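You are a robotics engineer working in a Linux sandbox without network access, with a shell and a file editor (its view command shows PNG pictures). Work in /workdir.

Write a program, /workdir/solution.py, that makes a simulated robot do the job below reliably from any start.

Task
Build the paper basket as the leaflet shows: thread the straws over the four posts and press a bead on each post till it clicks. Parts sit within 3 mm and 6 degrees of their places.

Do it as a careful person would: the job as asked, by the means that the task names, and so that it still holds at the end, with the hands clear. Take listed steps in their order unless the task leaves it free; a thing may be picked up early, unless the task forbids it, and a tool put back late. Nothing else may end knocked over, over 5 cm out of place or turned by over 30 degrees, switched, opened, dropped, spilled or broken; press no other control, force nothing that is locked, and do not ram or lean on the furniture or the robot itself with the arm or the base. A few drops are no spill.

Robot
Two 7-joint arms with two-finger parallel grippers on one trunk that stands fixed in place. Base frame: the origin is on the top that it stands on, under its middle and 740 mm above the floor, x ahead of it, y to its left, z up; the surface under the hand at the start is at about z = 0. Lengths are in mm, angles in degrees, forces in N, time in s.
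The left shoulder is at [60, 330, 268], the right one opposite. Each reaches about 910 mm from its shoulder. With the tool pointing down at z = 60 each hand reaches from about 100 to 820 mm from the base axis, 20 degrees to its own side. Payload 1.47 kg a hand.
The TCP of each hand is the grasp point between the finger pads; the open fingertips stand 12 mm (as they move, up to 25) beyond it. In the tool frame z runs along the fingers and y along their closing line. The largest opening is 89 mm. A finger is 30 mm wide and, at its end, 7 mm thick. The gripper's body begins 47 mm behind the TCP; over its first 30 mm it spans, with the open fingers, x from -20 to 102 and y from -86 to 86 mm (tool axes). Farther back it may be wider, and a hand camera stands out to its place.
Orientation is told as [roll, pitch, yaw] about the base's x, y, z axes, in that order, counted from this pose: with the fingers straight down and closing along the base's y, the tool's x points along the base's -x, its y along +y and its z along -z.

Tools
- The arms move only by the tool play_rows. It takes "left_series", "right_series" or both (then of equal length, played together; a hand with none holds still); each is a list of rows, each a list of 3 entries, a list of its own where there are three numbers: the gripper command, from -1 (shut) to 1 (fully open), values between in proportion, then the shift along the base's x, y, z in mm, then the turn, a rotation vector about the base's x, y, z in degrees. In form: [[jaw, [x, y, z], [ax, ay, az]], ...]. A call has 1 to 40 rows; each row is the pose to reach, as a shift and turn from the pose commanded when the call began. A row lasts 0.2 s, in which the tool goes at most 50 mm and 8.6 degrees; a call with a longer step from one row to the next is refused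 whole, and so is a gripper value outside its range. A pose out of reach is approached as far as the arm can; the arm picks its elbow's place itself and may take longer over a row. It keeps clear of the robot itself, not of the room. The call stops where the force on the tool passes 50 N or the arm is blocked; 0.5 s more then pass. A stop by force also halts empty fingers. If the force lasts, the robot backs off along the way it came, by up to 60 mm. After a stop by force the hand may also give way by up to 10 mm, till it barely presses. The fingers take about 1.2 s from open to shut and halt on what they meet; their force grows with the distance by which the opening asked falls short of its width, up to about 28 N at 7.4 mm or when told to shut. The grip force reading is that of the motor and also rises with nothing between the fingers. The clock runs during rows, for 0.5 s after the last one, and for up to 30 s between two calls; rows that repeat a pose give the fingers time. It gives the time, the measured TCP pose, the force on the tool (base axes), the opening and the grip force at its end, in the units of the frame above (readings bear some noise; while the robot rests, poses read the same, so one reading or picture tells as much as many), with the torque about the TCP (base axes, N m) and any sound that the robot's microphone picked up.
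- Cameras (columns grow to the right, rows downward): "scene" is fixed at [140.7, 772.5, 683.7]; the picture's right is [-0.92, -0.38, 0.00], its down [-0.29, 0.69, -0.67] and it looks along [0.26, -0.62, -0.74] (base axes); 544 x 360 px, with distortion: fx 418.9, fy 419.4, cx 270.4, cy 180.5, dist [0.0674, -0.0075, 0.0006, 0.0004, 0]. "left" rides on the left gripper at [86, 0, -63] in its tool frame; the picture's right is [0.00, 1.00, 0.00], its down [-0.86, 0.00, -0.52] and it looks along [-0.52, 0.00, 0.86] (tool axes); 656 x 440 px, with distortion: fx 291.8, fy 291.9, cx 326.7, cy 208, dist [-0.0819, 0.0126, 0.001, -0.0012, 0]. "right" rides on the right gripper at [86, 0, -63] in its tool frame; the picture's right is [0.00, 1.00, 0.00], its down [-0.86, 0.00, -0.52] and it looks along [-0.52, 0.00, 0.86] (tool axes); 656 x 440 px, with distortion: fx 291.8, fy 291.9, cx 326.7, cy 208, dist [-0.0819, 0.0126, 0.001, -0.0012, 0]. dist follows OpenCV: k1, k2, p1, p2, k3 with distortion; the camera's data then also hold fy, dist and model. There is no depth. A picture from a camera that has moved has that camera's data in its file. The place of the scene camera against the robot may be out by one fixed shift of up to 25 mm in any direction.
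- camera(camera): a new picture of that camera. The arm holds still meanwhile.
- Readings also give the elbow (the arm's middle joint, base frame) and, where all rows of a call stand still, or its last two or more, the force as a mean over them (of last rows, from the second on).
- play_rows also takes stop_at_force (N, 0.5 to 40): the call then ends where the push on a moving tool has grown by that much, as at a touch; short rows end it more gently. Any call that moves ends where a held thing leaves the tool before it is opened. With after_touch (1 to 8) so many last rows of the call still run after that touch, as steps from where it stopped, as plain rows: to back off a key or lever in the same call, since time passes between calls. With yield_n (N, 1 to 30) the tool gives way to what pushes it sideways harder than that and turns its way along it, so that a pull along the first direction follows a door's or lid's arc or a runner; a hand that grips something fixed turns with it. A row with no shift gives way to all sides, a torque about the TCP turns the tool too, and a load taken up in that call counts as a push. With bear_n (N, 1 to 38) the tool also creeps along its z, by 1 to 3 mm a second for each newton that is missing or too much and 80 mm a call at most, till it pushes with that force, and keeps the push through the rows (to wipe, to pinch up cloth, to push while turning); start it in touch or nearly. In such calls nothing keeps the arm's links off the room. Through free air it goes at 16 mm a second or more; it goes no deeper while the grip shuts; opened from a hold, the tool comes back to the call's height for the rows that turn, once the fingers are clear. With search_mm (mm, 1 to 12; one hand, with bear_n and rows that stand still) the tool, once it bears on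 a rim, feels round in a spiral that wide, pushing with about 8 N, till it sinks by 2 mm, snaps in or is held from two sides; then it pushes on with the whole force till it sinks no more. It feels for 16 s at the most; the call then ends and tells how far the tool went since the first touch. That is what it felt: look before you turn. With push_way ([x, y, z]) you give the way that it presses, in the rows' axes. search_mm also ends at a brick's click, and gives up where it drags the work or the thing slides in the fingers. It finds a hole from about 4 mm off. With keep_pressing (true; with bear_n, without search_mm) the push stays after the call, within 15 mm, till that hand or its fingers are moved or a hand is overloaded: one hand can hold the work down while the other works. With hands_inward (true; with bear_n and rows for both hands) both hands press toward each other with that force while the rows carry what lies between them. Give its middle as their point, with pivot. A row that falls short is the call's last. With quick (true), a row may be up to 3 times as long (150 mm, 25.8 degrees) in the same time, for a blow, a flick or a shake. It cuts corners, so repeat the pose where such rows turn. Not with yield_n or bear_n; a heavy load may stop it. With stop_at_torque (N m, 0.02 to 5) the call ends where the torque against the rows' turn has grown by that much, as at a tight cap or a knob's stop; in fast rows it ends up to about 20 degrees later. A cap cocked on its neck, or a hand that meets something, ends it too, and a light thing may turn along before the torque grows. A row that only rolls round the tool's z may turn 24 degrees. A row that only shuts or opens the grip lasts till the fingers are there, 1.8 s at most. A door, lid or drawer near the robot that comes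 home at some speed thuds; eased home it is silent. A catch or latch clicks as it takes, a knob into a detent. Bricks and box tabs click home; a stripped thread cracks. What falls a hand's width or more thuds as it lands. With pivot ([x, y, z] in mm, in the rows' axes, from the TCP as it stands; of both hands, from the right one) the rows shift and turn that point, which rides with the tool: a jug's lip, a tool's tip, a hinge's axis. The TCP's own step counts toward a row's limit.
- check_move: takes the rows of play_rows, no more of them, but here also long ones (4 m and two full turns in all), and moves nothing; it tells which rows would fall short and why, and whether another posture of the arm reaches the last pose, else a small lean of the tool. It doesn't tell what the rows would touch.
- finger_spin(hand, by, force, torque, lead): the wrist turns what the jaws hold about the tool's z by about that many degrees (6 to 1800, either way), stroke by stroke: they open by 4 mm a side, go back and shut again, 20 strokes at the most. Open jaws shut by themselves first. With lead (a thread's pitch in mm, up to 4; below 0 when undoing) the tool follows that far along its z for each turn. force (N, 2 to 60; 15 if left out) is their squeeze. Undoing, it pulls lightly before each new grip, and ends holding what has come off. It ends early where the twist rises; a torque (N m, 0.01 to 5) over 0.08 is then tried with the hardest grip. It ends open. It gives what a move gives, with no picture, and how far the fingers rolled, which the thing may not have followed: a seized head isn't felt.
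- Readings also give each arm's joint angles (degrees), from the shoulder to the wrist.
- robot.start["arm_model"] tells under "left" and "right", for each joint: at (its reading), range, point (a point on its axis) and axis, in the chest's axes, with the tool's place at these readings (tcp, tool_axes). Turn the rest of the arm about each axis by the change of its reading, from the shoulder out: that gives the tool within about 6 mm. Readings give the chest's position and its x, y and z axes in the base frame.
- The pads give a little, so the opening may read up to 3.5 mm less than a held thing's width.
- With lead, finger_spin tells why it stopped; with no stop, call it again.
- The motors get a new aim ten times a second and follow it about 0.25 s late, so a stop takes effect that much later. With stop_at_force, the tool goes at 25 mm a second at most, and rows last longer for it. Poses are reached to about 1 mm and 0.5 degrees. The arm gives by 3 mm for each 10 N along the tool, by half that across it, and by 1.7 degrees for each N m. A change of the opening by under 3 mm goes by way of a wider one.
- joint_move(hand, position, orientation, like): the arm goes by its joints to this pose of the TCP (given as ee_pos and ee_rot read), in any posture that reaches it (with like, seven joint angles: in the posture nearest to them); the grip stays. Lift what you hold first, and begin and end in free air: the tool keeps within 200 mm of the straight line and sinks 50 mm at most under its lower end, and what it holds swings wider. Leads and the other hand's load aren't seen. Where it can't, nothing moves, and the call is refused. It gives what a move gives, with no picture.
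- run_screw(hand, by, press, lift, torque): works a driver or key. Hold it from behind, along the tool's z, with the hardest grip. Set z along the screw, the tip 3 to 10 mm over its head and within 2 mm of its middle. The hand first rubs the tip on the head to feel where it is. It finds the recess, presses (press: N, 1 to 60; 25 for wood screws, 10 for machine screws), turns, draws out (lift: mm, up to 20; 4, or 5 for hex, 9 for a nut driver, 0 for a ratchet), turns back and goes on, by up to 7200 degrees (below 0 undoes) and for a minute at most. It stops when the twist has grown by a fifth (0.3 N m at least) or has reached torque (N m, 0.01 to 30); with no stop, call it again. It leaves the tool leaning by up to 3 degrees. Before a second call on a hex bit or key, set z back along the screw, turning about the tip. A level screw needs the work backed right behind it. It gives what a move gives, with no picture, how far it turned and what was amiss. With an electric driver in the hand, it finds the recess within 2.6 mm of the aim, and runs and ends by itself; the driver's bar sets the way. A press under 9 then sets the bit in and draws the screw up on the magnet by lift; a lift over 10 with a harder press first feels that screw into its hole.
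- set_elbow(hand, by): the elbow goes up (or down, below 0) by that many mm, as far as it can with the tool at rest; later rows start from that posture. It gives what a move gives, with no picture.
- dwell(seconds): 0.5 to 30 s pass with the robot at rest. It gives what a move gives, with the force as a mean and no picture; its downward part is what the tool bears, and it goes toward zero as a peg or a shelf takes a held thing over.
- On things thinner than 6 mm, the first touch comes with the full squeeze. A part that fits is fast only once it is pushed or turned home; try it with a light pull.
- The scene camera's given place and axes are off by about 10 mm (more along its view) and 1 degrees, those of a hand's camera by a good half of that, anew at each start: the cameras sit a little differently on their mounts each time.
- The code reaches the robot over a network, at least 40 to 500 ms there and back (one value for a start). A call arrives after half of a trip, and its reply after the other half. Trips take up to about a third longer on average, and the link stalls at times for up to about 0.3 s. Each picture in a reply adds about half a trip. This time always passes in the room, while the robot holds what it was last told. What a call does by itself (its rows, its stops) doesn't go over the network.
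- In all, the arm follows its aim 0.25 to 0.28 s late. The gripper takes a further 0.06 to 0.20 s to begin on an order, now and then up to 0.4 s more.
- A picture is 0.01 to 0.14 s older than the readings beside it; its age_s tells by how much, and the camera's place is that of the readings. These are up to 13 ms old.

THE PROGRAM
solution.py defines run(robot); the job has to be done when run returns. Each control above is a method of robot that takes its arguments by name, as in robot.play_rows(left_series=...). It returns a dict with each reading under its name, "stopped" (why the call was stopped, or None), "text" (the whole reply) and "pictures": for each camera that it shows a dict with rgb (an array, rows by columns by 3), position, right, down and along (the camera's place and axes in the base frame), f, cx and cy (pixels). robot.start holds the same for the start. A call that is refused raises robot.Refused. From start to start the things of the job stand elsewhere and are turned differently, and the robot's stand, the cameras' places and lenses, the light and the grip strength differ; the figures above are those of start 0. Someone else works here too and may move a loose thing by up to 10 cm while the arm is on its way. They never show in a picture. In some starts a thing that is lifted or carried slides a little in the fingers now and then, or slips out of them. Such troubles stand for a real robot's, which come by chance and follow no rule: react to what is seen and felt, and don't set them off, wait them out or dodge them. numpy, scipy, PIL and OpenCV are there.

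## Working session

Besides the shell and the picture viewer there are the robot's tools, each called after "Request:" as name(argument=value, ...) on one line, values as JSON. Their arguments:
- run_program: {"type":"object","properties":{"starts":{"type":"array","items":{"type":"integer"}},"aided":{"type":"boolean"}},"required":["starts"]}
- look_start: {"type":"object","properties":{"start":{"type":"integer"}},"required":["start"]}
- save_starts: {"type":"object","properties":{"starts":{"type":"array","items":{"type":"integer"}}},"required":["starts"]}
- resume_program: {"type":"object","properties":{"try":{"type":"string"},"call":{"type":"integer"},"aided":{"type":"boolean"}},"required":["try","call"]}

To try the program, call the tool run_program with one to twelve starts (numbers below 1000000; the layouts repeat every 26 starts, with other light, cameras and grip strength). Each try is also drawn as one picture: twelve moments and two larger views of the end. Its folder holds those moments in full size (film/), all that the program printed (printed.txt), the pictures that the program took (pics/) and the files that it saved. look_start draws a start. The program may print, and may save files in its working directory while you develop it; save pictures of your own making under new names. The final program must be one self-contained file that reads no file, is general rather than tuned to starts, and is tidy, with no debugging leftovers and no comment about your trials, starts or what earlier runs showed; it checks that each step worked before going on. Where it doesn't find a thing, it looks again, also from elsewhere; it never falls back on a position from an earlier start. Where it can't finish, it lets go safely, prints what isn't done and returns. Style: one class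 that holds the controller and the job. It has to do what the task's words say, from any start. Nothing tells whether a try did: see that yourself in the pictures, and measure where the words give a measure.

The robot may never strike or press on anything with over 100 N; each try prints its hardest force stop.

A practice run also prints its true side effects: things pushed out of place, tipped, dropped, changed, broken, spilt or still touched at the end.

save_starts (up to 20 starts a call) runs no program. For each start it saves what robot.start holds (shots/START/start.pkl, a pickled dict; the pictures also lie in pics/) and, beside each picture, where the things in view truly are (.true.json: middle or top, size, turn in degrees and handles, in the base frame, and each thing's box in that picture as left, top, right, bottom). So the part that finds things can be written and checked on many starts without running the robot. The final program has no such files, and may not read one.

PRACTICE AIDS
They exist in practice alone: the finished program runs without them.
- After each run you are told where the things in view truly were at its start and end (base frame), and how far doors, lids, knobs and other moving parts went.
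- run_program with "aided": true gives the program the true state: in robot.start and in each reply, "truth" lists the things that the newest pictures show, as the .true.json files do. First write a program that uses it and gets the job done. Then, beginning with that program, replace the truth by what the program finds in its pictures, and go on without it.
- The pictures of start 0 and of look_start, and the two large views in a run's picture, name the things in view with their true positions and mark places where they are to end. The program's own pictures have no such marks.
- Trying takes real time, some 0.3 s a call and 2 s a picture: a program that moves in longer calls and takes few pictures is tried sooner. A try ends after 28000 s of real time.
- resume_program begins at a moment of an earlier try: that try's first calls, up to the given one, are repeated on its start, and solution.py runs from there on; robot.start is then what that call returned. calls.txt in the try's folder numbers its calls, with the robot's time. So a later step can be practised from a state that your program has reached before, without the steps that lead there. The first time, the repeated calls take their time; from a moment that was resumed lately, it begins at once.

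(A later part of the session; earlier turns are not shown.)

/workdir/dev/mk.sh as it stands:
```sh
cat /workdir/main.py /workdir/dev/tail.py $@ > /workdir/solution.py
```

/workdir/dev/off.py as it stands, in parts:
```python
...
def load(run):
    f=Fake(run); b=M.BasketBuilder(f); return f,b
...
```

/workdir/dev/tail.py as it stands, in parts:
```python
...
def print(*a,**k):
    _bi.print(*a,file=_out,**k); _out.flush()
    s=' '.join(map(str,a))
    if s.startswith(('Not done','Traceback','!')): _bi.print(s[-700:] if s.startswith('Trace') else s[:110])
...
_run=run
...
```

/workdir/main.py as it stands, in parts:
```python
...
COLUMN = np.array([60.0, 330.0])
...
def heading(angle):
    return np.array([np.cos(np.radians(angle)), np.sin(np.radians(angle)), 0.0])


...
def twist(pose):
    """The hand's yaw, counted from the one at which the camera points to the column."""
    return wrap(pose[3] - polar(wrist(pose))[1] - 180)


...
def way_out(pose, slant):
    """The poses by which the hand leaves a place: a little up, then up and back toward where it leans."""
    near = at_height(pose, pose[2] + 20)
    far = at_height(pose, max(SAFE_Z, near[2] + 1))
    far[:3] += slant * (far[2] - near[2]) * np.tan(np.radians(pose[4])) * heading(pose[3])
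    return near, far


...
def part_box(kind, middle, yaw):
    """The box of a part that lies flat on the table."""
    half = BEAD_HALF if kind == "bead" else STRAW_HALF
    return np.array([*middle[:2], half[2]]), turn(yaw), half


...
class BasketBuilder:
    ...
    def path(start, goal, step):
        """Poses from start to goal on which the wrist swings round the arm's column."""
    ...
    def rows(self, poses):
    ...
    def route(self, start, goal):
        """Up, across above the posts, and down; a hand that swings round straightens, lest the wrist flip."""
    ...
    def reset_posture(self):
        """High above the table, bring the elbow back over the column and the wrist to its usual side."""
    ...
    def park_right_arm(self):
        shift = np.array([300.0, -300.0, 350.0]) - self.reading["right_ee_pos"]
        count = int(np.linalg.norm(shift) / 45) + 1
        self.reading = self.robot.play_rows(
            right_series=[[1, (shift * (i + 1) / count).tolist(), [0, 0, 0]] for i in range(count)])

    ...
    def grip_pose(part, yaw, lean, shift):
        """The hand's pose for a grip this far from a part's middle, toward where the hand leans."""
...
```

Request:
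run_program(starts=[80,81,82,83,84,85,86,87,88,89,90,91], aided=false)

```text
start 80: the program ran to its end; ended at 567 s after 287 calls; force stops 0; side effects: none; picture: runs/036_start80/film.png
truly, at the start (base frame, mm): basket base middle [327.0, 247.0, 38.0], turned -92.0 degrees; blue straw middle [316.0, 31.0, 6.0], turned -78.0 degrees; blue straw middle [259.0, 420.0, 6.0], turned -87.0 degrees; black straw middle [365.0, 427.0, 6.0], turned -90.0 degrees; black straw middle [177.0, 50.0, 6.0], turned -84.0 degrees; purple straw middle [195.0, 398.0, 6.0], turned -122.0 degrees; purple straw middle [435.0, 41.0, 6.0], turned -82.0 degrees; black straw middle [237.0, 49.0, 6.0], turned -96.0 degrees; black straw middle [310.0, 448.0, 6.0], turned -72.0 degrees; teal straw middle [428.0, 453.0, 6.0], turned -101.0 degrees; teal straw middle [391.0, 80.0, 6.0], turned -88.0 degrees; wooden bead middle [232.0, 309.0, 8.0], turned 22.0 degrees; wooden bead middle [319.0, 153.0, 8.0], turned -8.0 degrees; wooden bead middle [185.0, 240.0, 8.0], turned -19.0 degrees; wooden bead middle [215.0, 200.0, 8.0], turned 19.0 degrees; leaflet middle [593.0, 224.0, 133.0], turned -89.0 degrees
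truly, at the end (base frame, mm): basket base middle [328.0, 247.0, 38.0], turned -92.0 degrees; blue straw middle [378.0, 245.0, 14.0], turned -92.0 degrees; blue straw middle [278.0, 249.0, 14.0], turned -92.0 degrees; black straw middle [330.0, 297.0, 25.0], turned -2.0 degrees; black straw middle [327.0, 197.0, 25.0], turned -2.0 degrees; purple straw middle [278.0, 249.0, 36.0], turned -92.0 degrees; purple straw middle [377.0, 245.0, 36.0], turned -92.0 degrees; black straw middle [326.0, 197.0, 47.0], turned -2.0 degrees; black straw middle [330.0, 297.0, 47.0], turned 178.0 degrees; teal straw middle [278.0, 249.0, 58.0], turned -92.0 degrees; teal straw middle [378.0, 245.0, 58.0], turned -92.0 degrees; wooden bead middle [280.0, 299.0, 71.0], turned 22.0 degrees; wooden bead middle [376.0, 195.0, 71.0], turned 179.0 degrees; wooden bead middle [276.0, 199.0, 71.0], turned -3.0 degrees; wooden bead middle [380.0, 295.0, 71.0], turned -48.0 degrees; leaflet middle [593.0, 224.0, 133.0], turned -89.0 degrees
Part 4: the fingers missed a black part.

start 81: the program ran to its end; ended at 500 s after 248 calls; force stops 0; side effects: none; picture: runs/036_start81/film.png
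truly, at the start (base frame, mm): basket base middle [385.0, 242.0, 38.0], turned -108.0 degrees; blue straw middle [311.0, 43.0, 6.0], turned -84.0 degrees; blue straw middle [152.0, 305.0, 6.0], turned -83.0 degrees; black straw middle [379.0, 433.0, 6.0], turned -92.0 degrees; black straw middle [192.0, 78.0, 6.0], turned -121.0 degrees; purple straw middle [261.0, 463.0, 6.0], turned -77.0 degrees; purple straw middle [479.0, 52.0, 6.0], turned -81.0 degrees; black straw middle [256.0, 62.0, 6.0], turned -91.0 degrees; black straw middle [318.0, 405.0, 6.0], turned -103.0 degrees; teal straw middle [468.0, 432.0, 6.0], turned -114.0 degrees; teal straw middle [400.0, 35.0, 6.0], turned -90.0 degrees; wooden bead middle [259.0, 230.0, 8.0], turned 20.0 degrees; wooden bead middle [255.0, 311.0, 8.0], turned 14.0 degrees; wooden bead middle [265.0, 192.0, 8.0], turned -23.0 degrees; wooden bead middle [202.0, 227.0, 8.0], turned 5.0 degrees; bearing block middle [408.0, -90.0, 14.0], turned -96.0 degrees
truly, at the end (base frame, mm): basket base middle [388.0, 243.0, 38.0], turned -106.0 degrees; blue straw middle [436.0, 229.0, 14.0], turned -106.0 degrees; blue straw middle [341.0, 257.0, 14.0], turned -106.0 degrees; black straw middle [403.0, 291.0, 47.0], turned 164.0 degrees; black straw middle [374.0, 195.0, 47.0], turned 164.0 degrees; purple straw middle [341.0, 257.0, 36.0], turned -106.0 degrees; purple straw middle [436.0, 229.0, 36.0], turned -107.0 degrees; black straw middle [374.0, 195.0, 25.0], turned -16.0 degrees; black straw middle [402.0, 291.0, 25.0], turned -16.0 degrees; teal straw middle [340.0, 257.0, 58.0], turned -106.0 degrees; teal straw middle [435.0, 229.0, 58.0], turned -106.0 degrees; wooden bead middle [450.0, 277.0, 71.0],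 turned -40.0 degrees; wooden bead middle [354.0, 305.0, 71.0], turned 16.0 degrees; wooden bead middle [422.0, 181.0, 71.0], turned 167.0 degrees; wooden bead middle [326.0, 210.0, 71.0], turned -131.0 degrees; leaflet middle [616.0, 219.0, 133.0], turned -91.0 degrees

start 82: the program ran to its end; ended at 501 s after 251 calls; force stops 0; side effects: none; picture: runs/036_start82/film.png
truly, at the start (base frame, mm): basket base middle [317.0, 217.0, 38.0], turned -90.0 degrees; blue straw middle [334.0, 55.0, 6.0], turned -91.0 degrees; blue straw middle [172.0, 359.0, 6.0], turned -84.0 degrees; black straw middle [349.0, 422.0, 6.0], turned -91.0 degrees; black straw middle [122.0, 199.0, 6.0], turned -99.0 degrees; purple straw middle [268.0, 383.0, 6.0], turned -81.0 degrees; purple straw middle [415.0, 75.0, 6.0], turned -89.0 degrees; black straw middle [215.0, 59.0, 6.0], turned -76.0 degrees; black straw middle [317.0, 411.0, 6.0], turned -89.0 degrees; teal straw middle [412.0, 382.0, 6.0], turned -95.0 degrees; teal straw middle [381.0, 20.0, 6.0], turned -93.0 degrees; wooden bead middle [169.0, 230.0, 8.0], turned 12.0 degrees; wooden bead middle [185.0, 174.0, 8.0], turned 27.0 degrees; wooden bead middle [290.0, 120.0, 8.0], turned 0.0 degrees; wooden bead middle [275.0, 77.0, 8.0], turned 5.0 degrees; bearing block middle [408.0, -90.0, 14.0], turned -96.0 degrees
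truly, at the end (base frame, mm): basket base middle [318.0, 218.0, 38.0], turned -90.0 degrees; blue straw middle [368.0, 218.0, 14.0], turned -90.0 degrees; blue straw middle [268.0, 217.0, 14.0], turned -90.0 degrees; black straw middle [319.0, 268.0, 47.0], turned 0.0 degrees; black straw middle [318.0, 168.0, 47.0], turned 0.0 degrees; purple straw middle [269.0, 218.0, 36.0], turned -90.0 degrees; purple straw middle [368.0, 217.0, 36.0], turned -90.0 degrees; black straw middle [319.0, 168.0, 25.0], turned 0.0 degrees; black straw middle [318.0, 267.0, 25.0], turned 0.0 degrees; teal straw middle [368.0, 217.0, 58.0], turned -90.0 degrees; teal straw middle [269.0, 217.0, 58.0], turned -90.0 degrees; wooden bead middle [268.0, 168.0, 71.0], turned 28.0 degrees; wooden bead middle [268.0, 268.0, 71.0], turned 1.0 degrees; wooden bead middle [368.0, 168.0, 71.0], turned 166.0 degrees; wooden bead middle [368.0, 268.0, 71.0], turned -161.0 degrees; leaflet middle [581.0, 258.0, 133.0], turned -103.0 degrees

start 83: the program ran to its end; ended at 640 s after 335 calls; force stops 0; side effects: none; picture: runs/036_start83/film.png
truly, at the start (base frame, mm): basket base middle [311.0, 236.0, 38.0], turned -90.0 degrees; blue straw middle [330.0, 68.0, 6.0], turned -88.0 degrees; blue straw middle [270.0, 400.0, 6.0], turned -80.0 degrees; black straw middle [358.0, 419.0, 6.0], turned -90.0 degrees; black straw middle [124.0, 164.0, 6.0], turned -96.0 degrees; purple straw middle [148.0, 384.0, 6.0], turned -97.0 degrees; purple straw middle [426.0, 125.0, 6.0], turned -74.0 degrees; black straw middle [264.0, 41.0, 6.0], turned -70.0 degrees; black straw middle [311.0, 446.0, 6.0], turned -91.0 degrees; teal straw middle [420.0, 359.0, 6.0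], turned -106.0 degrees; teal straw middle [378.0, 50.0, 6.0], turned -93.0 degrees; wooden bead middle [197.0, 325.0, 8.0], turned -12.0 degrees; wooden bead middle [204.0, 257.0, 8.0], turned 18.0 degrees; wooden bead middle [186.0, 182.0, 8.0], turned -23.0 degrees; wooden bead middle [199.0, 144.0, 8.0], turned 6.0 degrees; bearing block middle [408.0, -90.0, 14.0], turned -96.0 degrees
truly, at the end (base frame, mm): basket base middle [314.0, 234.0, 38.0], turned -89.0 degrees; blue straw middle [364.0, 236.0, 14.0], turned -89.0 degrees; blue straw middle [265.0, 233.0, 14.0], turned -89.0 degrees; black straw middle [314.0, 285.0, 25.0], turned 1.0 degrees; black straw middle [315.0, 184.0, 47.0], turned 1.0 degrees; purple straw middle [265.0, 234.0, 36.0], turned -89.0 degrees; purple straw middle [364.0, 235.0, 36.0], turned -89.0 degrees; black straw middle [315.0, 185.0, 25.0], turned 1.0 degrees; black straw middle [313.0, 284.0, 47.0], turned -179.0 degrees; teal straw middle [364.0, 235.0, 58.0], turned -89.0 degrees; teal straw middle [264.0, 233.0, 58.0], turned -89.0 degrees; wooden bead middle [265.0, 183.0, 71.0], turned -164.0 degrees; wooden bead middle [263.0, 283.0, 71.0], turned -134.0 degrees; wooden bead middle [363.0, 285.0, 71.0], turned -179.0 degrees; wooden bead middle [365.0, 185.0, 71.0], turned 92.0 degrees; drive roller middle [272.0, -120.0, 21.0], turned 180.0 degrees
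Part 6: a part slipped out of the fingers.
Part 6: the purple part has to be gripped anew.
Part 6: the purple part has to be gripped anew.

start 84: the program ran to its end; ended at 2528 s after 2874 calls; force stops 0; side effects: none; picture: runs/036_start84/film.png
truly, at the start (base frame, mm): basket base middle [352.0, 238.0, 38.0], turned -96.0 degrees; blue straw middle [326.0, 68.0, 6.0], turned -95.0 degrees; blue straw middle [273.0, 406.0, 6.0], turned -96.0 degrees; black straw middle [365.0, 450.0, 6.0], turned -84.0 degrees; black straw middle [138.0, 168.0, 6.0], turned -120.0 degrees; purple straw middle [177.0, 385.0, 6.0], turned -88.0 degrees; purple straw middle [414.0, 71.0, 6.0], turned -96.0 degrees; black straw middle [274.0, 47.0, 6.0], turned -105.0 degrees; black straw middle [312.0, 453.0, 6.0], turned -91.0 degrees; teal straw middle [475.0, 399.0, 6.0], turned -89.0 degrees; teal straw middle [364.0, 61.0, 6.0], turned -90.0 degrees; wooden bead middle [160.0, 261.0, 8.0], turned 12.0 degrees; wooden bead middle [234.0, 333.0, 8.0], turned -4.0 degrees; wooden bead middle [232.0, 251.0, 8.0], turned -18.0 degrees; wooden bead middle [241.0, 158.0, 8.0], turned -20.0 degrees; leaflet middle [602.0, 199.0, 133.0], turned -91.0 degrees
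truly, at the end (base frame, mm): basket base middle [351.0, 230.0, 38.0], turned -96.0 degrees; blue straw middle [400.0, 225.0, 14.0], turned -96.0 degrees; blue straw middle [301.0, 235.0, 14.0], turned -96.0 degrees; black straw middle [356.0, 280.0, 25.0], turned 174.0 degrees; black straw middle [345.0, 181.0, 47.0], turned -6.0 degrees; purple straw middle [302.0, 235.0, 36.0], turned -96.0 degrees; purple straw middle [400.0, 224.0, 36.0], turned -96.0 degrees; black straw middle [345.0, 181.0, 25.0], turned -6.0 degrees; black straw middle [357.0, 279.0, 47.0], turned -6.0 degrees; teal straw middle [301.0, 236.0, 58.0], turned -96.0 degrees; teal straw middle [400.0, 226.0, 58.0], turned -96.0 degrees; wooden bead middle [306.0, 285.0, 71.0], turned 174.0 degrees; wooden bead middle [162.0, 342.0, 8.0], turned -3.0 degrees; wooden bead middle [406.0, 275.0, 71.0], turned 172.0 degrees; wooden bead middle [395.0, 175.0, 71.0], turned 165.0 degrees; leaflet middle [602.0, 199.0, 133.0], turned -91.0 degrees
Part 13: the fingers missed a bead part.
Part 14: the fingers missed a bead part.
Part 14: the fingers missed a bead part.
Part 14: a bead part lies out of reach.
Part 14: a bead part lies out of reach.
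Part 14: the fingers missed a bead part.
Part 14: a bead part lies out of reach.
Part 14: a bead part lies out of reach.
Part 14: a bead part lies out of reach.
Part 14: a bead part lies out of reach.
Part 14: a bead part lies out of reach.
Part 14: a bead part lies out of reach.
Part 14: a bead part lies out of reach.
Part 14: a bead part lies out of reach.
Part 14: the fingers missed a bead part.
Part 14: a bead part lies out of reach.
Part 14: a bead part lies out of reach.
Part 14: a bead part lies out of reach.
Part 14: a bead part lies out of reach.
Part 14: a bead part lies out of reach.
Part 14: a bead part lies out of reach.
Part 14: a bead part lies out of reach.
Part 14: a bead part lies out of reach.
Part 14: a bead part lies out of reach.
Part 14: a bead part lies out of reach.
Part 14: a bead part lies out of reach.
Not done: a bead part lies out of reach. Still to be mounted: bead.

start 85: the program ran to its end; ended at 515 s after 251 calls; force stops 0; side effects: none; picture: runs/036_start85/film.png
truly, at the start (base frame, mm): basket base middle [361.0, 247.0, 38.0], turned -81.0 degrees; blue straw middle [327.0, 56.0, 6.0], turned -84.0 degrees; blue straw middle [275.0, 466.0, 6.0], turned -83.0 degrees; black straw middle [371.0, 445.0, 6.0], turned -96.0 degrees; black straw middle [107.0, 172.0, 6.0], turned -120.0 degrees; purple straw middle [155.0, 386.0, 6.0], turned -79.0 degrees; purple straw middle [438.0, 82.0, 6.0], turned -117.0 degrees; black straw middle [255.0, 91.0, 6.0], turned -89.0 degrees; black straw middle [333.0, 448.0, 6.0], turned -90.0 degrees; teal straw middle [428.0, 416.0, 6.0], turned -85.0 degrees; teal straw middle [369.0, 79.0, 6.0], turned -83.0 degrees; wooden bead middle [311.0, 357.0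, 8.0], turned 2.0 degrees; wooden bead middle [175.0, 271.0, 8.0], turned 23.0 degrees; wooden bead middle [252.0, 245.0, 8.0], turned -9.0 degrees; wooden bead middle [188.0, 167.0, 8.0], turned 2.0 degrees; leaflet middle [596.0, 211.0, 133.0], turned -91.0 degrees
truly, at the end (base frame, mm): basket base middle [367.0, 247.0, 38.0], turned -80.0 degrees; blue straw middle [416.0, 257.0, 14.0], turned -80.0 degrees; blue straw middle [318.0, 238.0, 14.0], turned -79.0 degrees; black straw middle [358.0, 297.0, 25.0], turned 11.0 degrees; black straw middle [376.0, 198.0, 47.0], turned 11.0 degrees; purple straw middle [318.0, 238.0, 36.0], turned -79.0 degrees; purple straw middle [415.0, 257.0, 36.0], turned -80.0 degrees; black straw middle [375.0, 198.0, 25.0], turned 11.0 degrees; black straw middle [358.0, 297.0, 47.0], turned 11.0 degrees; teal straw middle [416.0, 257.0, 58.0], turned -80.0 degrees; teal straw middle [317.0, 238.0, 58.0], turned -80.0 degrees; wooden bead middle [425.0, 207.0, 71.0], turned 47.0 degrees; wooden bead middle [326.0, 189.0, 71.0], turned 20.0 degrees; wooden bead middle [407.0, 305.0, 71.0], turned 36.0 degrees; wooden bead middle [308.0, 287.0, 71.0], turned 3.0 degrees; leaflet middle [596.0, 211.0, 133.0], turned -91.0 degrees

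start 86: the program ran to its end; ended at 633 s after 317 calls; force stops 0; side effects: none; picture: runs/036_start86/film.png
truly, at the start (base frame, mm): basket base middle [342.0, 235.0, 38.0], turned -97.0 degrees; blue straw middle [308.0, 68.0, 6.0], turned -85.0 degrees; blue straw middle [273.0, 399.0, 6.0], turned -84.0 degrees; black straw middle [370.0, 389.0, 6.0], turned -86.0 degrees; black straw middle [127.0, 182.0, 6.0], turned -113.0 degrees; purple straw middle [201.0, 454.0, 6.0], turned -74.0 degrees; purple straw middle [448.0, 151.0, 6.0], turned -98.0 degrees; black straw middle [242.0, 66.0, 6.0], turned -85.0 degrees; black straw middle [318.0, 432.0, 6.0], turned -90.0 degrees; teal straw middle [480.0, 427.0, 6.0], turned -82.0 degrees; teal straw middle [355.0, 54.0, 6.0], turned -100.0 degrees; wooden bead middle [222.0, 352.0, 8.0], turned 23.0 degrees; wooden bead middle [213.0, 283.0, 8.0], turned -7.0 degrees; wooden bead middle [185.0, 192.0, 8.0], turned -32.0 degrees; wooden bead middle [227.0, 238.0, 8.0], turned 11.0 degrees; bearing block middle [408.0, -90.0, 14.0], turned -96.0 degrees
truly, at the end (base frame, mm): basket base middle [345.0, 234.0, 38.0], turned -96.0 degrees; blue straw middle [394.0, 229.0, 14.0], turned -96.0 degrees; blue straw middle [295.0, 239.0, 14.0], turned -96.0 degrees; black straw middle [350.0, 284.0, 25.0], turned -6.0 degrees; black straw middle [340.0, 184.0, 47.0], turned -6.0 degrees; purple straw middle [295.0, 240.0, 36.0], turned -96.0 degrees; purple straw middle [395.0, 229.0, 36.0], turned -96.0 degrees; black straw middle [339.0, 185.0, 25.0], turned -6.0 degrees; black straw middle [351.0, 284.0, 47.0], turned 174.0 degrees; teal straw middle [295.0, 239.0, 58.0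], turned -96.0 degrees; teal straw middle [395.0, 229.0, 58.0], turned -96.0 degrees; wooden bead middle [300.0, 289.0, 71.0], turned 38.0 degrees; wooden bead middle [290.0, 189.0, 71.0], turned -6.0 degrees; wooden bead middle [400.0, 278.0, 71.0], turned 175.0 degrees; wooden bead middle [389.0, 179.0, 71.0], turned 39.0 degrees; leaflet middle [619.0, 333.0, 133.0], turned -93.0 degrees
Part 14: the fingers missed a bead part.

start 87: the program ran to its end; ended at 490 s after 256 calls; force stops 0; side effects: none; picture: runs/036_start87/film.png
truly, at the start (base frame, mm): basket base middle [345.0, 242.0, 38.0], turned -100.0 degrees; blue straw middle [319.0, 68.0, 6.0], turned -98.0 degrees; blue straw middle [166.0, 337.0, 6.0], turned -112.0 degrees; black straw middle [362.0, 423.0, 6.0], turned -78.0 degrees; black straw middle [206.0, 34.0, 6.0], turned -77.0 degrees; purple straw middle [269.0, 463.0, 6.0], turned -104.0 degrees; purple straw middle [427.0, 27.0, 6.0], turned -87.0 degrees; black straw middle [269.0, 40.0, 6.0], turned -92.0 degrees; black straw middle [317.0, 411.0, 6.0], turned -89.0 degrees; teal straw middle [411.0, 455.0, 6.0], turned -96.0 degrees; teal straw middle [362.0, 73.0, 6.0], turned -88.0 degrees; wooden bead middle [280.0, 357.0, 8.0], turned -15.0 degrees; wooden bead middle [225.0, 252.0, 8.0], turned -13.0 degrees; wooden bead middle [181.0, 184.0, 8.0], turned 6.0 degrees; wooden bead middle [221.0, 145.0, 8.0], turned 0.0 degrees; leaflet middle [583.0, 175.0, 133.0], turned -81.0 degrees
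truly, at the end (base frame, mm): basket base middle [347.0, 239.0, 38.0], turned -100.0 degrees; blue straw middle [395.0, 231.0, 14.0], turned -100.0 degrees; blue straw middle [298.0, 247.0, 14.0], turned -99.0 degrees; black straw middle [355.0, 288.0, 47.0], turned 171.0 degrees; black straw middle [338.0, 189.0, 47.0], turned -10.0 degrees; purple straw middle [298.0, 247.0, 36.0], turned -100.0 degrees; purple straw middle [397.0, 231.0, 36.0], turned -100.0 degrees; black straw middle [339.0, 190.0, 25.0], turned -10.0 degrees; black straw middle [354.0, 288.0, 25.0], turned -9.0 degrees; teal straw middle [298.0, 247.0, 58.0], turned -99.0 degrees; teal straw middle [396.0, 231.0, 58.0], turned -100.0 degrees; wooden bead middle [404.0, 280.0, 71.0], turned 171.0 degrees; wooden bead middle [306.0, 296.0, 71.0], turned 154.0 degrees; wooden bead middle [289.0, 198.0, 71.0], turned -110.0 degrees; wooden bead middle [388.0, 181.0, 71.0], turned 172.0 degrees; leaflet middle [583.0, 175.0, 133.0], turned -81.0 degrees

start 88: the program ran to its end; ended at 489 s after 261 calls; force stops 0; side effects: none; picture: runs/036_start88/film.png
truly, at the start (base frame, mm): basket base middle [363.0, 254.0, 38.0], turned -93.0 degrees; blue straw middle [325.0, 100.0, 6.0], turned -95.0 degrees; blue straw middle [268.0, 420.0, 6.0], turned -80.0 degrees; black straw middle [364.0, 428.0, 6.0], turned -84.0 degrees; black straw middle [117.0, 112.0, 6.0], turned -59.0 degrees; purple straw middle [206.0, 459.0, 6.0], turned -105.0 degrees; purple straw middle [407.0, 77.0, 6.0], turned -90.0 degrees; black straw middle [267.0, 101.0, 6.0], turned -96.0 degrees; black straw middle [319.0, 406.0, 6.0], turned -96.0 degrees; teal straw middle [438.0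, 456.0, 6.0], turned -98.0 degrees; teal straw middle [370.0, 52.0, 6.0], turned -93.0 degrees; wooden bead middle [181.0, 290.0, 8.0], turned 20.0 degrees; wooden bead middle [248.0, 322.0, 8.0], turned -15.0 degrees; wooden bead middle [197.0, 254.0, 8.0], turned -5.0 degrees; wooden bead middle [252.0, 268.0, 8.0], turned 13.0 degrees; leaflet middle [598.0, 195.0, 133.0], turned -96.0 degrees
truly, at the end (base frame, mm): basket base middle [370.0, 252.0, 38.0], turned -92.0 degrees; blue straw middle [420.0, 250.0, 14.0], turned -92.0 degrees; blue straw middle [320.0, 254.0, 14.0], turned -92.0 degrees; black straw middle [371.0, 302.0, 47.0], turned 178.0 degrees; black straw middle [368.0, 203.0, 47.0], turned -2.0 degrees; purple straw middle [320.0, 253.0, 36.0], turned -92.0 degrees; purple straw middle [419.0, 250.0, 36.0], turned -92.0 degrees; black straw middle [368.0, 203.0, 25.0], turned -2.0 degrees; black straw middle [372.0, 301.0, 25.0], turned 178.0 degrees; teal straw middle [320.0, 254.0, 58.0], turned -92.0 degrees; teal straw middle [419.0, 250.0, 58.0], turned -92.0 degrees; wooden bead middle [318.0, 204.0, 71.0], turned -115.0 degrees; wooden bead middle [421.0, 300.0, 71.0], turned -13.0 degrees; wooden bead middle [321.0, 304.0, 71.0], turned 53.0 degrees; wooden bead middle [418.0, 200.0, 71.0], turned 118.0 degrees; leaflet middle [598.0, 195.0, 133.0], turned -96.0 degrees

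start 89: the program ran to its end; ended at 610 s after 277 calls; force stops 0; side effects: none; picture: runs/036_start89/film.png
truly, at the start (base frame, mm): basket base middle [338.0, 235.0, 38.0], turned -70.0 degrees; blue straw middle [318.0, 62.0, 6.0], turned -97.0 degrees; blue straw middle [267.0, 405.0, 6.0], turned -89.0 degrees; black straw middle [351.0, 433.0, 6.0], turned -88.0 degrees; black straw middle [173.0, 38.0, 6.0], turned -115.0 degrees; purple straw middle [181.0, 436.0, 6.0], turned -55.0 degrees; purple straw middle [399.0, 47.0, 6.0], turned -90.0 degrees; black straw middle [251.0, 46.0, 6.0], turned -85.0 degrees; black straw middle [317.0, 411.0, 6.0], turned -89.0 degrees; teal straw middle [413.0, 415.0, 6.0], turned -81.0 degrees; teal straw middle [365.0, 39.0, 6.0], turned -91.0 degrees; wooden bead middle [160.0, 276.0, 8.0], turned 20.0 degrees; wooden bead middle [227.0, 330.0, 8.0], turned 13.0 degrees; wooden bead middle [226.0, 260.0, 8.0], turned -21.0 degrees; wooden bead middle [152.0, 234.0, 8.0], turned 23.0 degrees; leaflet middle [576.0, 219.0, 133.0], turned -81.0 degrees
truly, at the end (base frame, mm): basket base middle [340.0, 234.0, 38.0], turned -70.0 degrees; blue straw middle [387.0, 250.0, 14.0], turned 110.0 degrees; blue straw middle [293.0, 216.0, 14.0], turned -70.0 degrees; black straw middle [323.0, 280.0, 47.0], turned 20.0 degrees; black straw middle [357.0, 186.0, 47.0], turned 20.0 degrees; purple straw middle [293.0, 216.0, 36.0], turned -70.0 degrees; purple straw middle [387.0, 250.0, 36.0], turned -70.0 degrees; black straw middle [357.0, 186.0, 25.0], turned 20.0 degrees; black straw middle [323.0, 280.0, 25.0], turned 20.0 degrees; teal straw middle [386.0, 250.0, 58.0], turned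 110.0 degrees; teal straw middle [293.0, 216.0, 58.0], turned -70.0 degrees; wooden bead middle [310.0, 170.0, 71.0], turned 20.0 degrees; wooden bead middle [370.0, 298.0, 71.0], turned 44.0 degrees; wooden bead middle [404.0, 204.0, 71.0], turned 20.0 degrees; wooden bead middle [276.0, 264.0, 71.0], turned -114.0 degrees; leaflet middle [576.0, 219.0, 133.0], turned -81.0 degrees

start 90: the program ran to its end; ended at 1122 s after 551 calls; force stops 0; side effects: none; picture: runs/036_start90/film.png
truly, at the start (base frame, mm): basket base middle [315.0, 253.0, 38.0], turned -93.0 degrees; blue straw middle [324.0, 94.0, 6.0], turned -87.0 degrees; blue straw middle [183.0, 400.0, 6.0], turned -94.0 degrees; black straw middle [365.0, 430.0, 6.0], turned -99.0 degrees; black straw middle [145.0, 180.0, 6.0], turned -98.0 degrees; purple straw middle [254.0, 476.0, 6.0], turned -113.0 degrees; purple straw middle [429.0, 53.0, 6.0], turned -84.0 degrees; black straw middle [201.0, 60.0, 6.0], turned -95.0 degrees; black straw middle [322.0, 431.0, 6.0], turned -94.0 degrees; teal straw middle [435.0, 395.0, 6.0], turned -81.0 degrees; teal straw middle [384.0, 48.0, 6.0], turned -97.0 degrees; wooden bead middle [255.0, 389.0, 8.0], turned 8.0 degrees; wooden bead middle [185.0, 310.0, 8.0], turned 2.0 degrees; wooden bead middle [190.0, 205.0, 8.0], turned 24.0 degrees; wooden bead middle [275.0, 98.0, 8.0], turned 22.0 degrees; bearing block middle [408.0, -90.0, 14.0], turned -96.0 degrees
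truly, at the end (base frame, mm): basket base middle [318.0, 253.0, 38.0], turned -93.0 degrees; blue straw middle [367.0, 250.0, 14.0], turned -93.0 degrees; blue straw middle [268.0, 256.0, 14.0], turned 87.0 degrees; black straw middle [321.0, 302.0, 47.0], turned 177.0 degrees; black straw middle [315.0, 203.0, 47.0], turned -3.0 degrees; purple straw middle [268.0, 255.0, 36.0], turned -93.0 degrees; purple straw middle [368.0, 250.0, 36.0], turned -93.0 degrees; black straw middle [316.0, 203.0, 25.0], turned -3.0 degrees; black straw middle [321.0, 302.0, 25.0], turned -3.0 degrees; teal straw middle [367.0, 250.0, 58.0], turned -93.0 degrees; teal straw middle [268.0, 255.0, 58.0], turned -93.0 degrees; wooden bead middle [370.0, 300.0, 71.0], turned -174.0 degrees; wooden bead middle [265.0, 205.0, 71.0], turned -141.0 degrees; wooden bead middle [271.0, 305.0, 71.0], turned -147.0 degrees; wooden bead middle [365.0, 200.0, 71.0], turned 108.0 degrees; leaflet middle [574.0, 221.0, 133.0], turned -88.0 degrees
Part 11: a part slipped out of the fingers.
Part 13: a part slipped out of the fingers.
Part 14: the fingers missed a bead part.
Part 14: the fingers missed a bead part.
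Part 14: a part slipped out of the fingers.
Part 14: the fingers missed a bead part.
Part 14: the fingers missed a bead part.
Part 14: the fingers missed a bead part.
Part 14: the bead part has to be gripped anew.
Part 14: the bead part has to be gripped anew.
Part 14: a bead part does not show in its place.
Part 14: the bead part has to be gripped anew.

start 91: the program ran to its end; ended at 530 s after 251 calls; force stops 0; side effects: none; picture: runs/036_start91/film.png
truly, at the start (base frame, mm): basket base middle [353.0, 243.0, 38.0], turned -84.0 degrees; blue straw middle [324.0, 75.0, 6.0], turned -90.0 degrees; blue straw middle [167.0, 385.0, 6.0], turned -87.0 degrees; black straw middle [456.0, 339.0, 6.0], turned -94.0 degrees; black straw middle [152.0, 117.0, 6.0], turned -72.0 degrees; purple straw middle [218.0, 414.0, 6.0], turned -77.0 degrees; purple straw middle [465.0, 119.0, 6.0], turned -91.0 degrees; black straw middle [249.0, 38.0, 6.0], turned -52.0 degrees; black straw middle [359.0, 431.0, 6.0], turned -98.0 degrees; teal straw middle [409.0, 430.0, 6.0], turned -90.0 degrees; teal straw middle [385.0, 46.0, 6.0], turned -60.0 degrees; wooden bead middle [278.0, 389.0, 8.0], turned 25.0 degrees; wooden bead middle [190.0, 259.0, 8.0], turned 12.0 degrees; wooden bead middle [235.0, 226.0, 8.0], turned 29.0 degrees; wooden bead middle [253.0, 150.0, 8.0], turned 23.0 degrees; bearing block middle [408.0, -90.0, 14.0], turned -96.0 degrees
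truly, at the end (base frame, mm): basket base middle [359.0, 242.0, 38.0], turned -83.0 degrees; blue straw middle [408.0, 248.0, 14.0], turned -83.0 degrees; blue straw middle [310.0, 235.0, 14.0], turned -83.0 degrees; black straw middle [354.0, 291.0, 25.0], turned -173.0 degrees; black straw middle [365.0, 192.0, 47.0], turned 7.0 degrees; purple straw middle [310.0, 235.0, 36.0], turned -83.0 degrees; purple straw middle [409.0, 248.0, 36.0], turned -83.0 degrees; black straw middle [365.0, 192.0, 25.0], turned 7.0 degrees; black straw middle [354.0, 291.0, 47.0], turned 7.0 degrees; teal straw middle [409.0, 247.0, 58.0], turned -83.0 degrees; teal straw middle [310.0, 236.0, 58.0], turned -83.0 degrees; wooden bead middle [403.0, 297.0, 71.0], turned -127.0 degrees; wooden bead middle [316.0, 186.0, 71.0], turned 26.0 degrees; wooden bead middle [304.0, 285.0, 71.0], turned 28.0 degrees; wooden bead middle [415.0, 198.0, 71.0], turned -141.0 degrees; leaflet middle [587.0, 183.0, 133.0], turned -89.0 degrees
```

```bash
cd /workdir; awk '{c=substr($4,1,1); if($4=="check_move")c="K"; if($4=="camera")c="C"; if($4=="play_rows")c="."; if($4=="joint_move")c="J"; if(NR%80==1)printf("\n%d(%ds) ",NR,$2); printf("%s",c)}' runs/036_start84/calls.txt | sed -n 4,9p; ls runs/036_start84/pics | grep left.png | cut -d_ -f1 | sort -n | sed -n 45,85p | tr '\n' ' '; cat dev/x6.py
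```

```text
161(298s) .C.....CK.C....C.....CK.C....C....CK.C...K.....C..JK.C....C....CK.C......C.C.C.C
241(458s) .C.C.C.CK.C...K.....C..JK.C....C....CKKKKKKKKK.C.....C.C.C.C.C.C.C.CKKKKKKKKKK.C
321(610s) ........J.C.C.C.C.C.C.C.CKKKKKKKKKKKKKKKKKKKKKKKKKKKKKKKKKKKKKKKK..JKKKKKKKKKKKK
401(675s) KKKKKKKKKKKKKKKKKKKKKKKKKKKK..C.C.C.C.C.C.C.C.C.C.C.C.C.CKKKKKKKKKKKKKKKKKKKKKKK
481(749s) KKKKKKKKKKKKKKKKK..JKKKKKKKKKKKKKKKKKKKKKKKKKKKKKKKKKKKKKKKK..C.C.C.C.C.C.C.C.C.
561(806s) C.C.C.C.CKKKKKKKKKKKKKKKKKKKKKKKKKKKKKKKKKKKKKKKK..JKKKKKKKKKKKKK.C.....C.C.C.C.
236 247 254 259 265 268 276 278 280 282 284 286 289 291 294 305 311 317 322 333 340 342 344 346 348 350 352 355 367 379 381 383 385 387 389 392 394 480 482 485 487 # which grips near the column does the arm reach?
def _main(rec):
    b=BasketBuilder(rec); b.park_right_arm(); b.opening=26.0; b.reset_posture()
    def ok(part,yaw,lean,shift,roll=0):
        pose=b.grip_pose(part,yaw,lean,shift); pose[5]=roll
        s=suits_arm(pose)
        near,far=way_out(pose,1)
        poses=b.route(b.aim,far); poses=poses[::len(poses)//30+1]+[far]+b.path(far,near,45.0)+[pose]
        t=rec.r.check_move(left_series=b.rows(poses))['text']
        import re
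        m=re.findall(r'short by ([\d.]+)',t)
        return ('%s%s%-3s'%('' if s else '~','B' if 'body' in t else 'r',int(float(m[0]))) if m else ('' if s else '~')+'ok').ljust(6)
    for bearing,r in ((0,62),(-45,62),(20,62),(0,80)):
        for side in (1,-1):
            part=part_box('blue',COLUMN+r*heading(bearing)[:2],bearing+90*side)
            for shift in (50,58):
                _bi.print('straw',bearing,r,side,shift,*['|%d '%lean+' '.join(ok(part,bearing+90*side,lean,shift,roll) for roll in (0,10*side)) for lean in (35,50,62)])
    for bearing in (0,-50):
      for r in (65,80,95):
        part=part_box('bead',COLUMN+r*heading(bearing)[:2],0)
        _bi.print('bead',bearing,r,*['|%d '%lean+' '.join(ok(part,bearing+off,lean,sh) for off,sh in ((0,0),(0,9),(45,0))) for lean in (35,50,62)])
```

View /workdir/runs/036_start84/film.png

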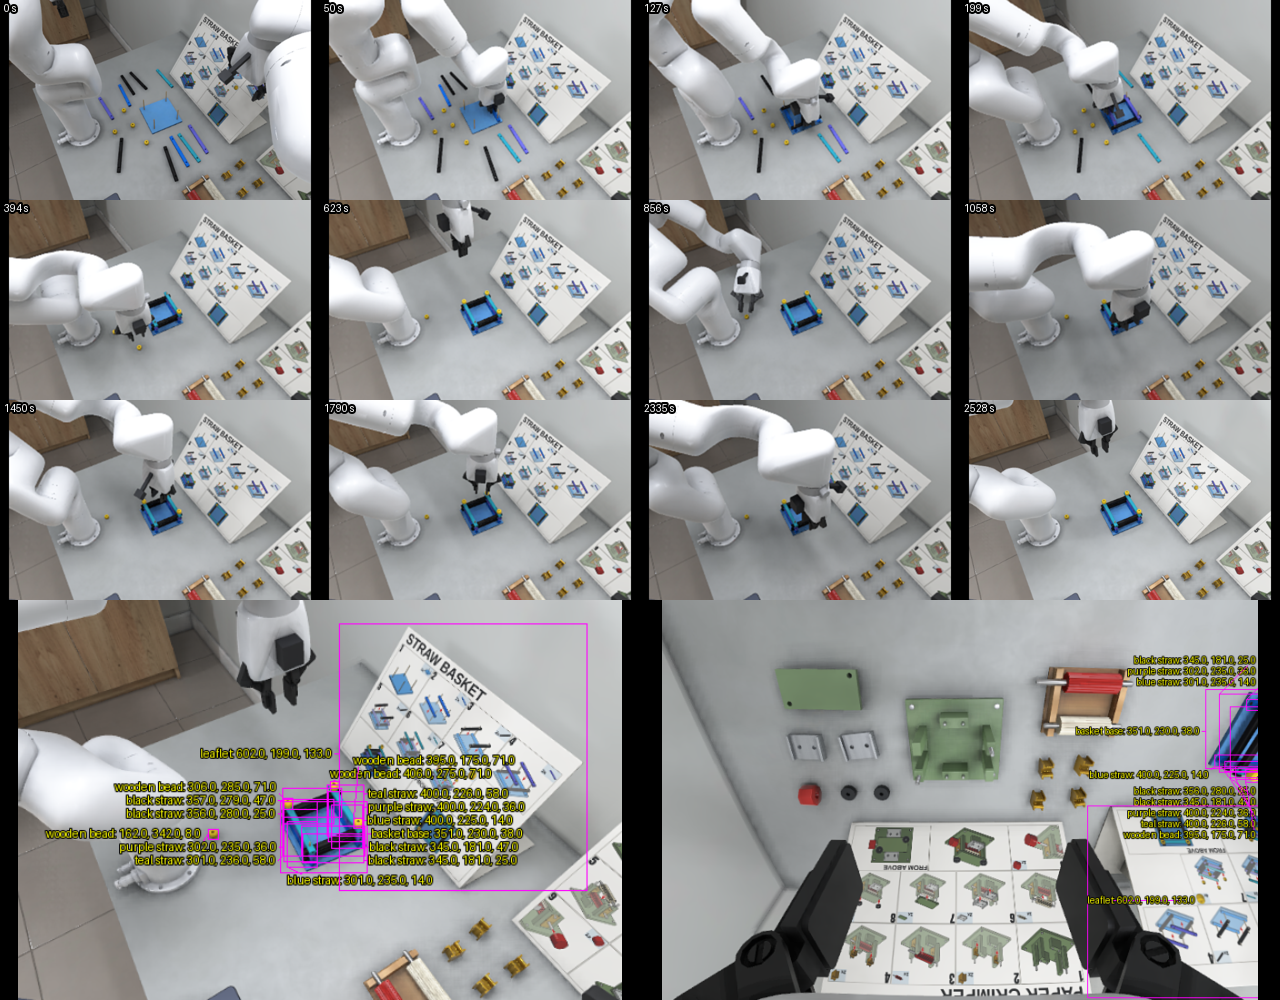

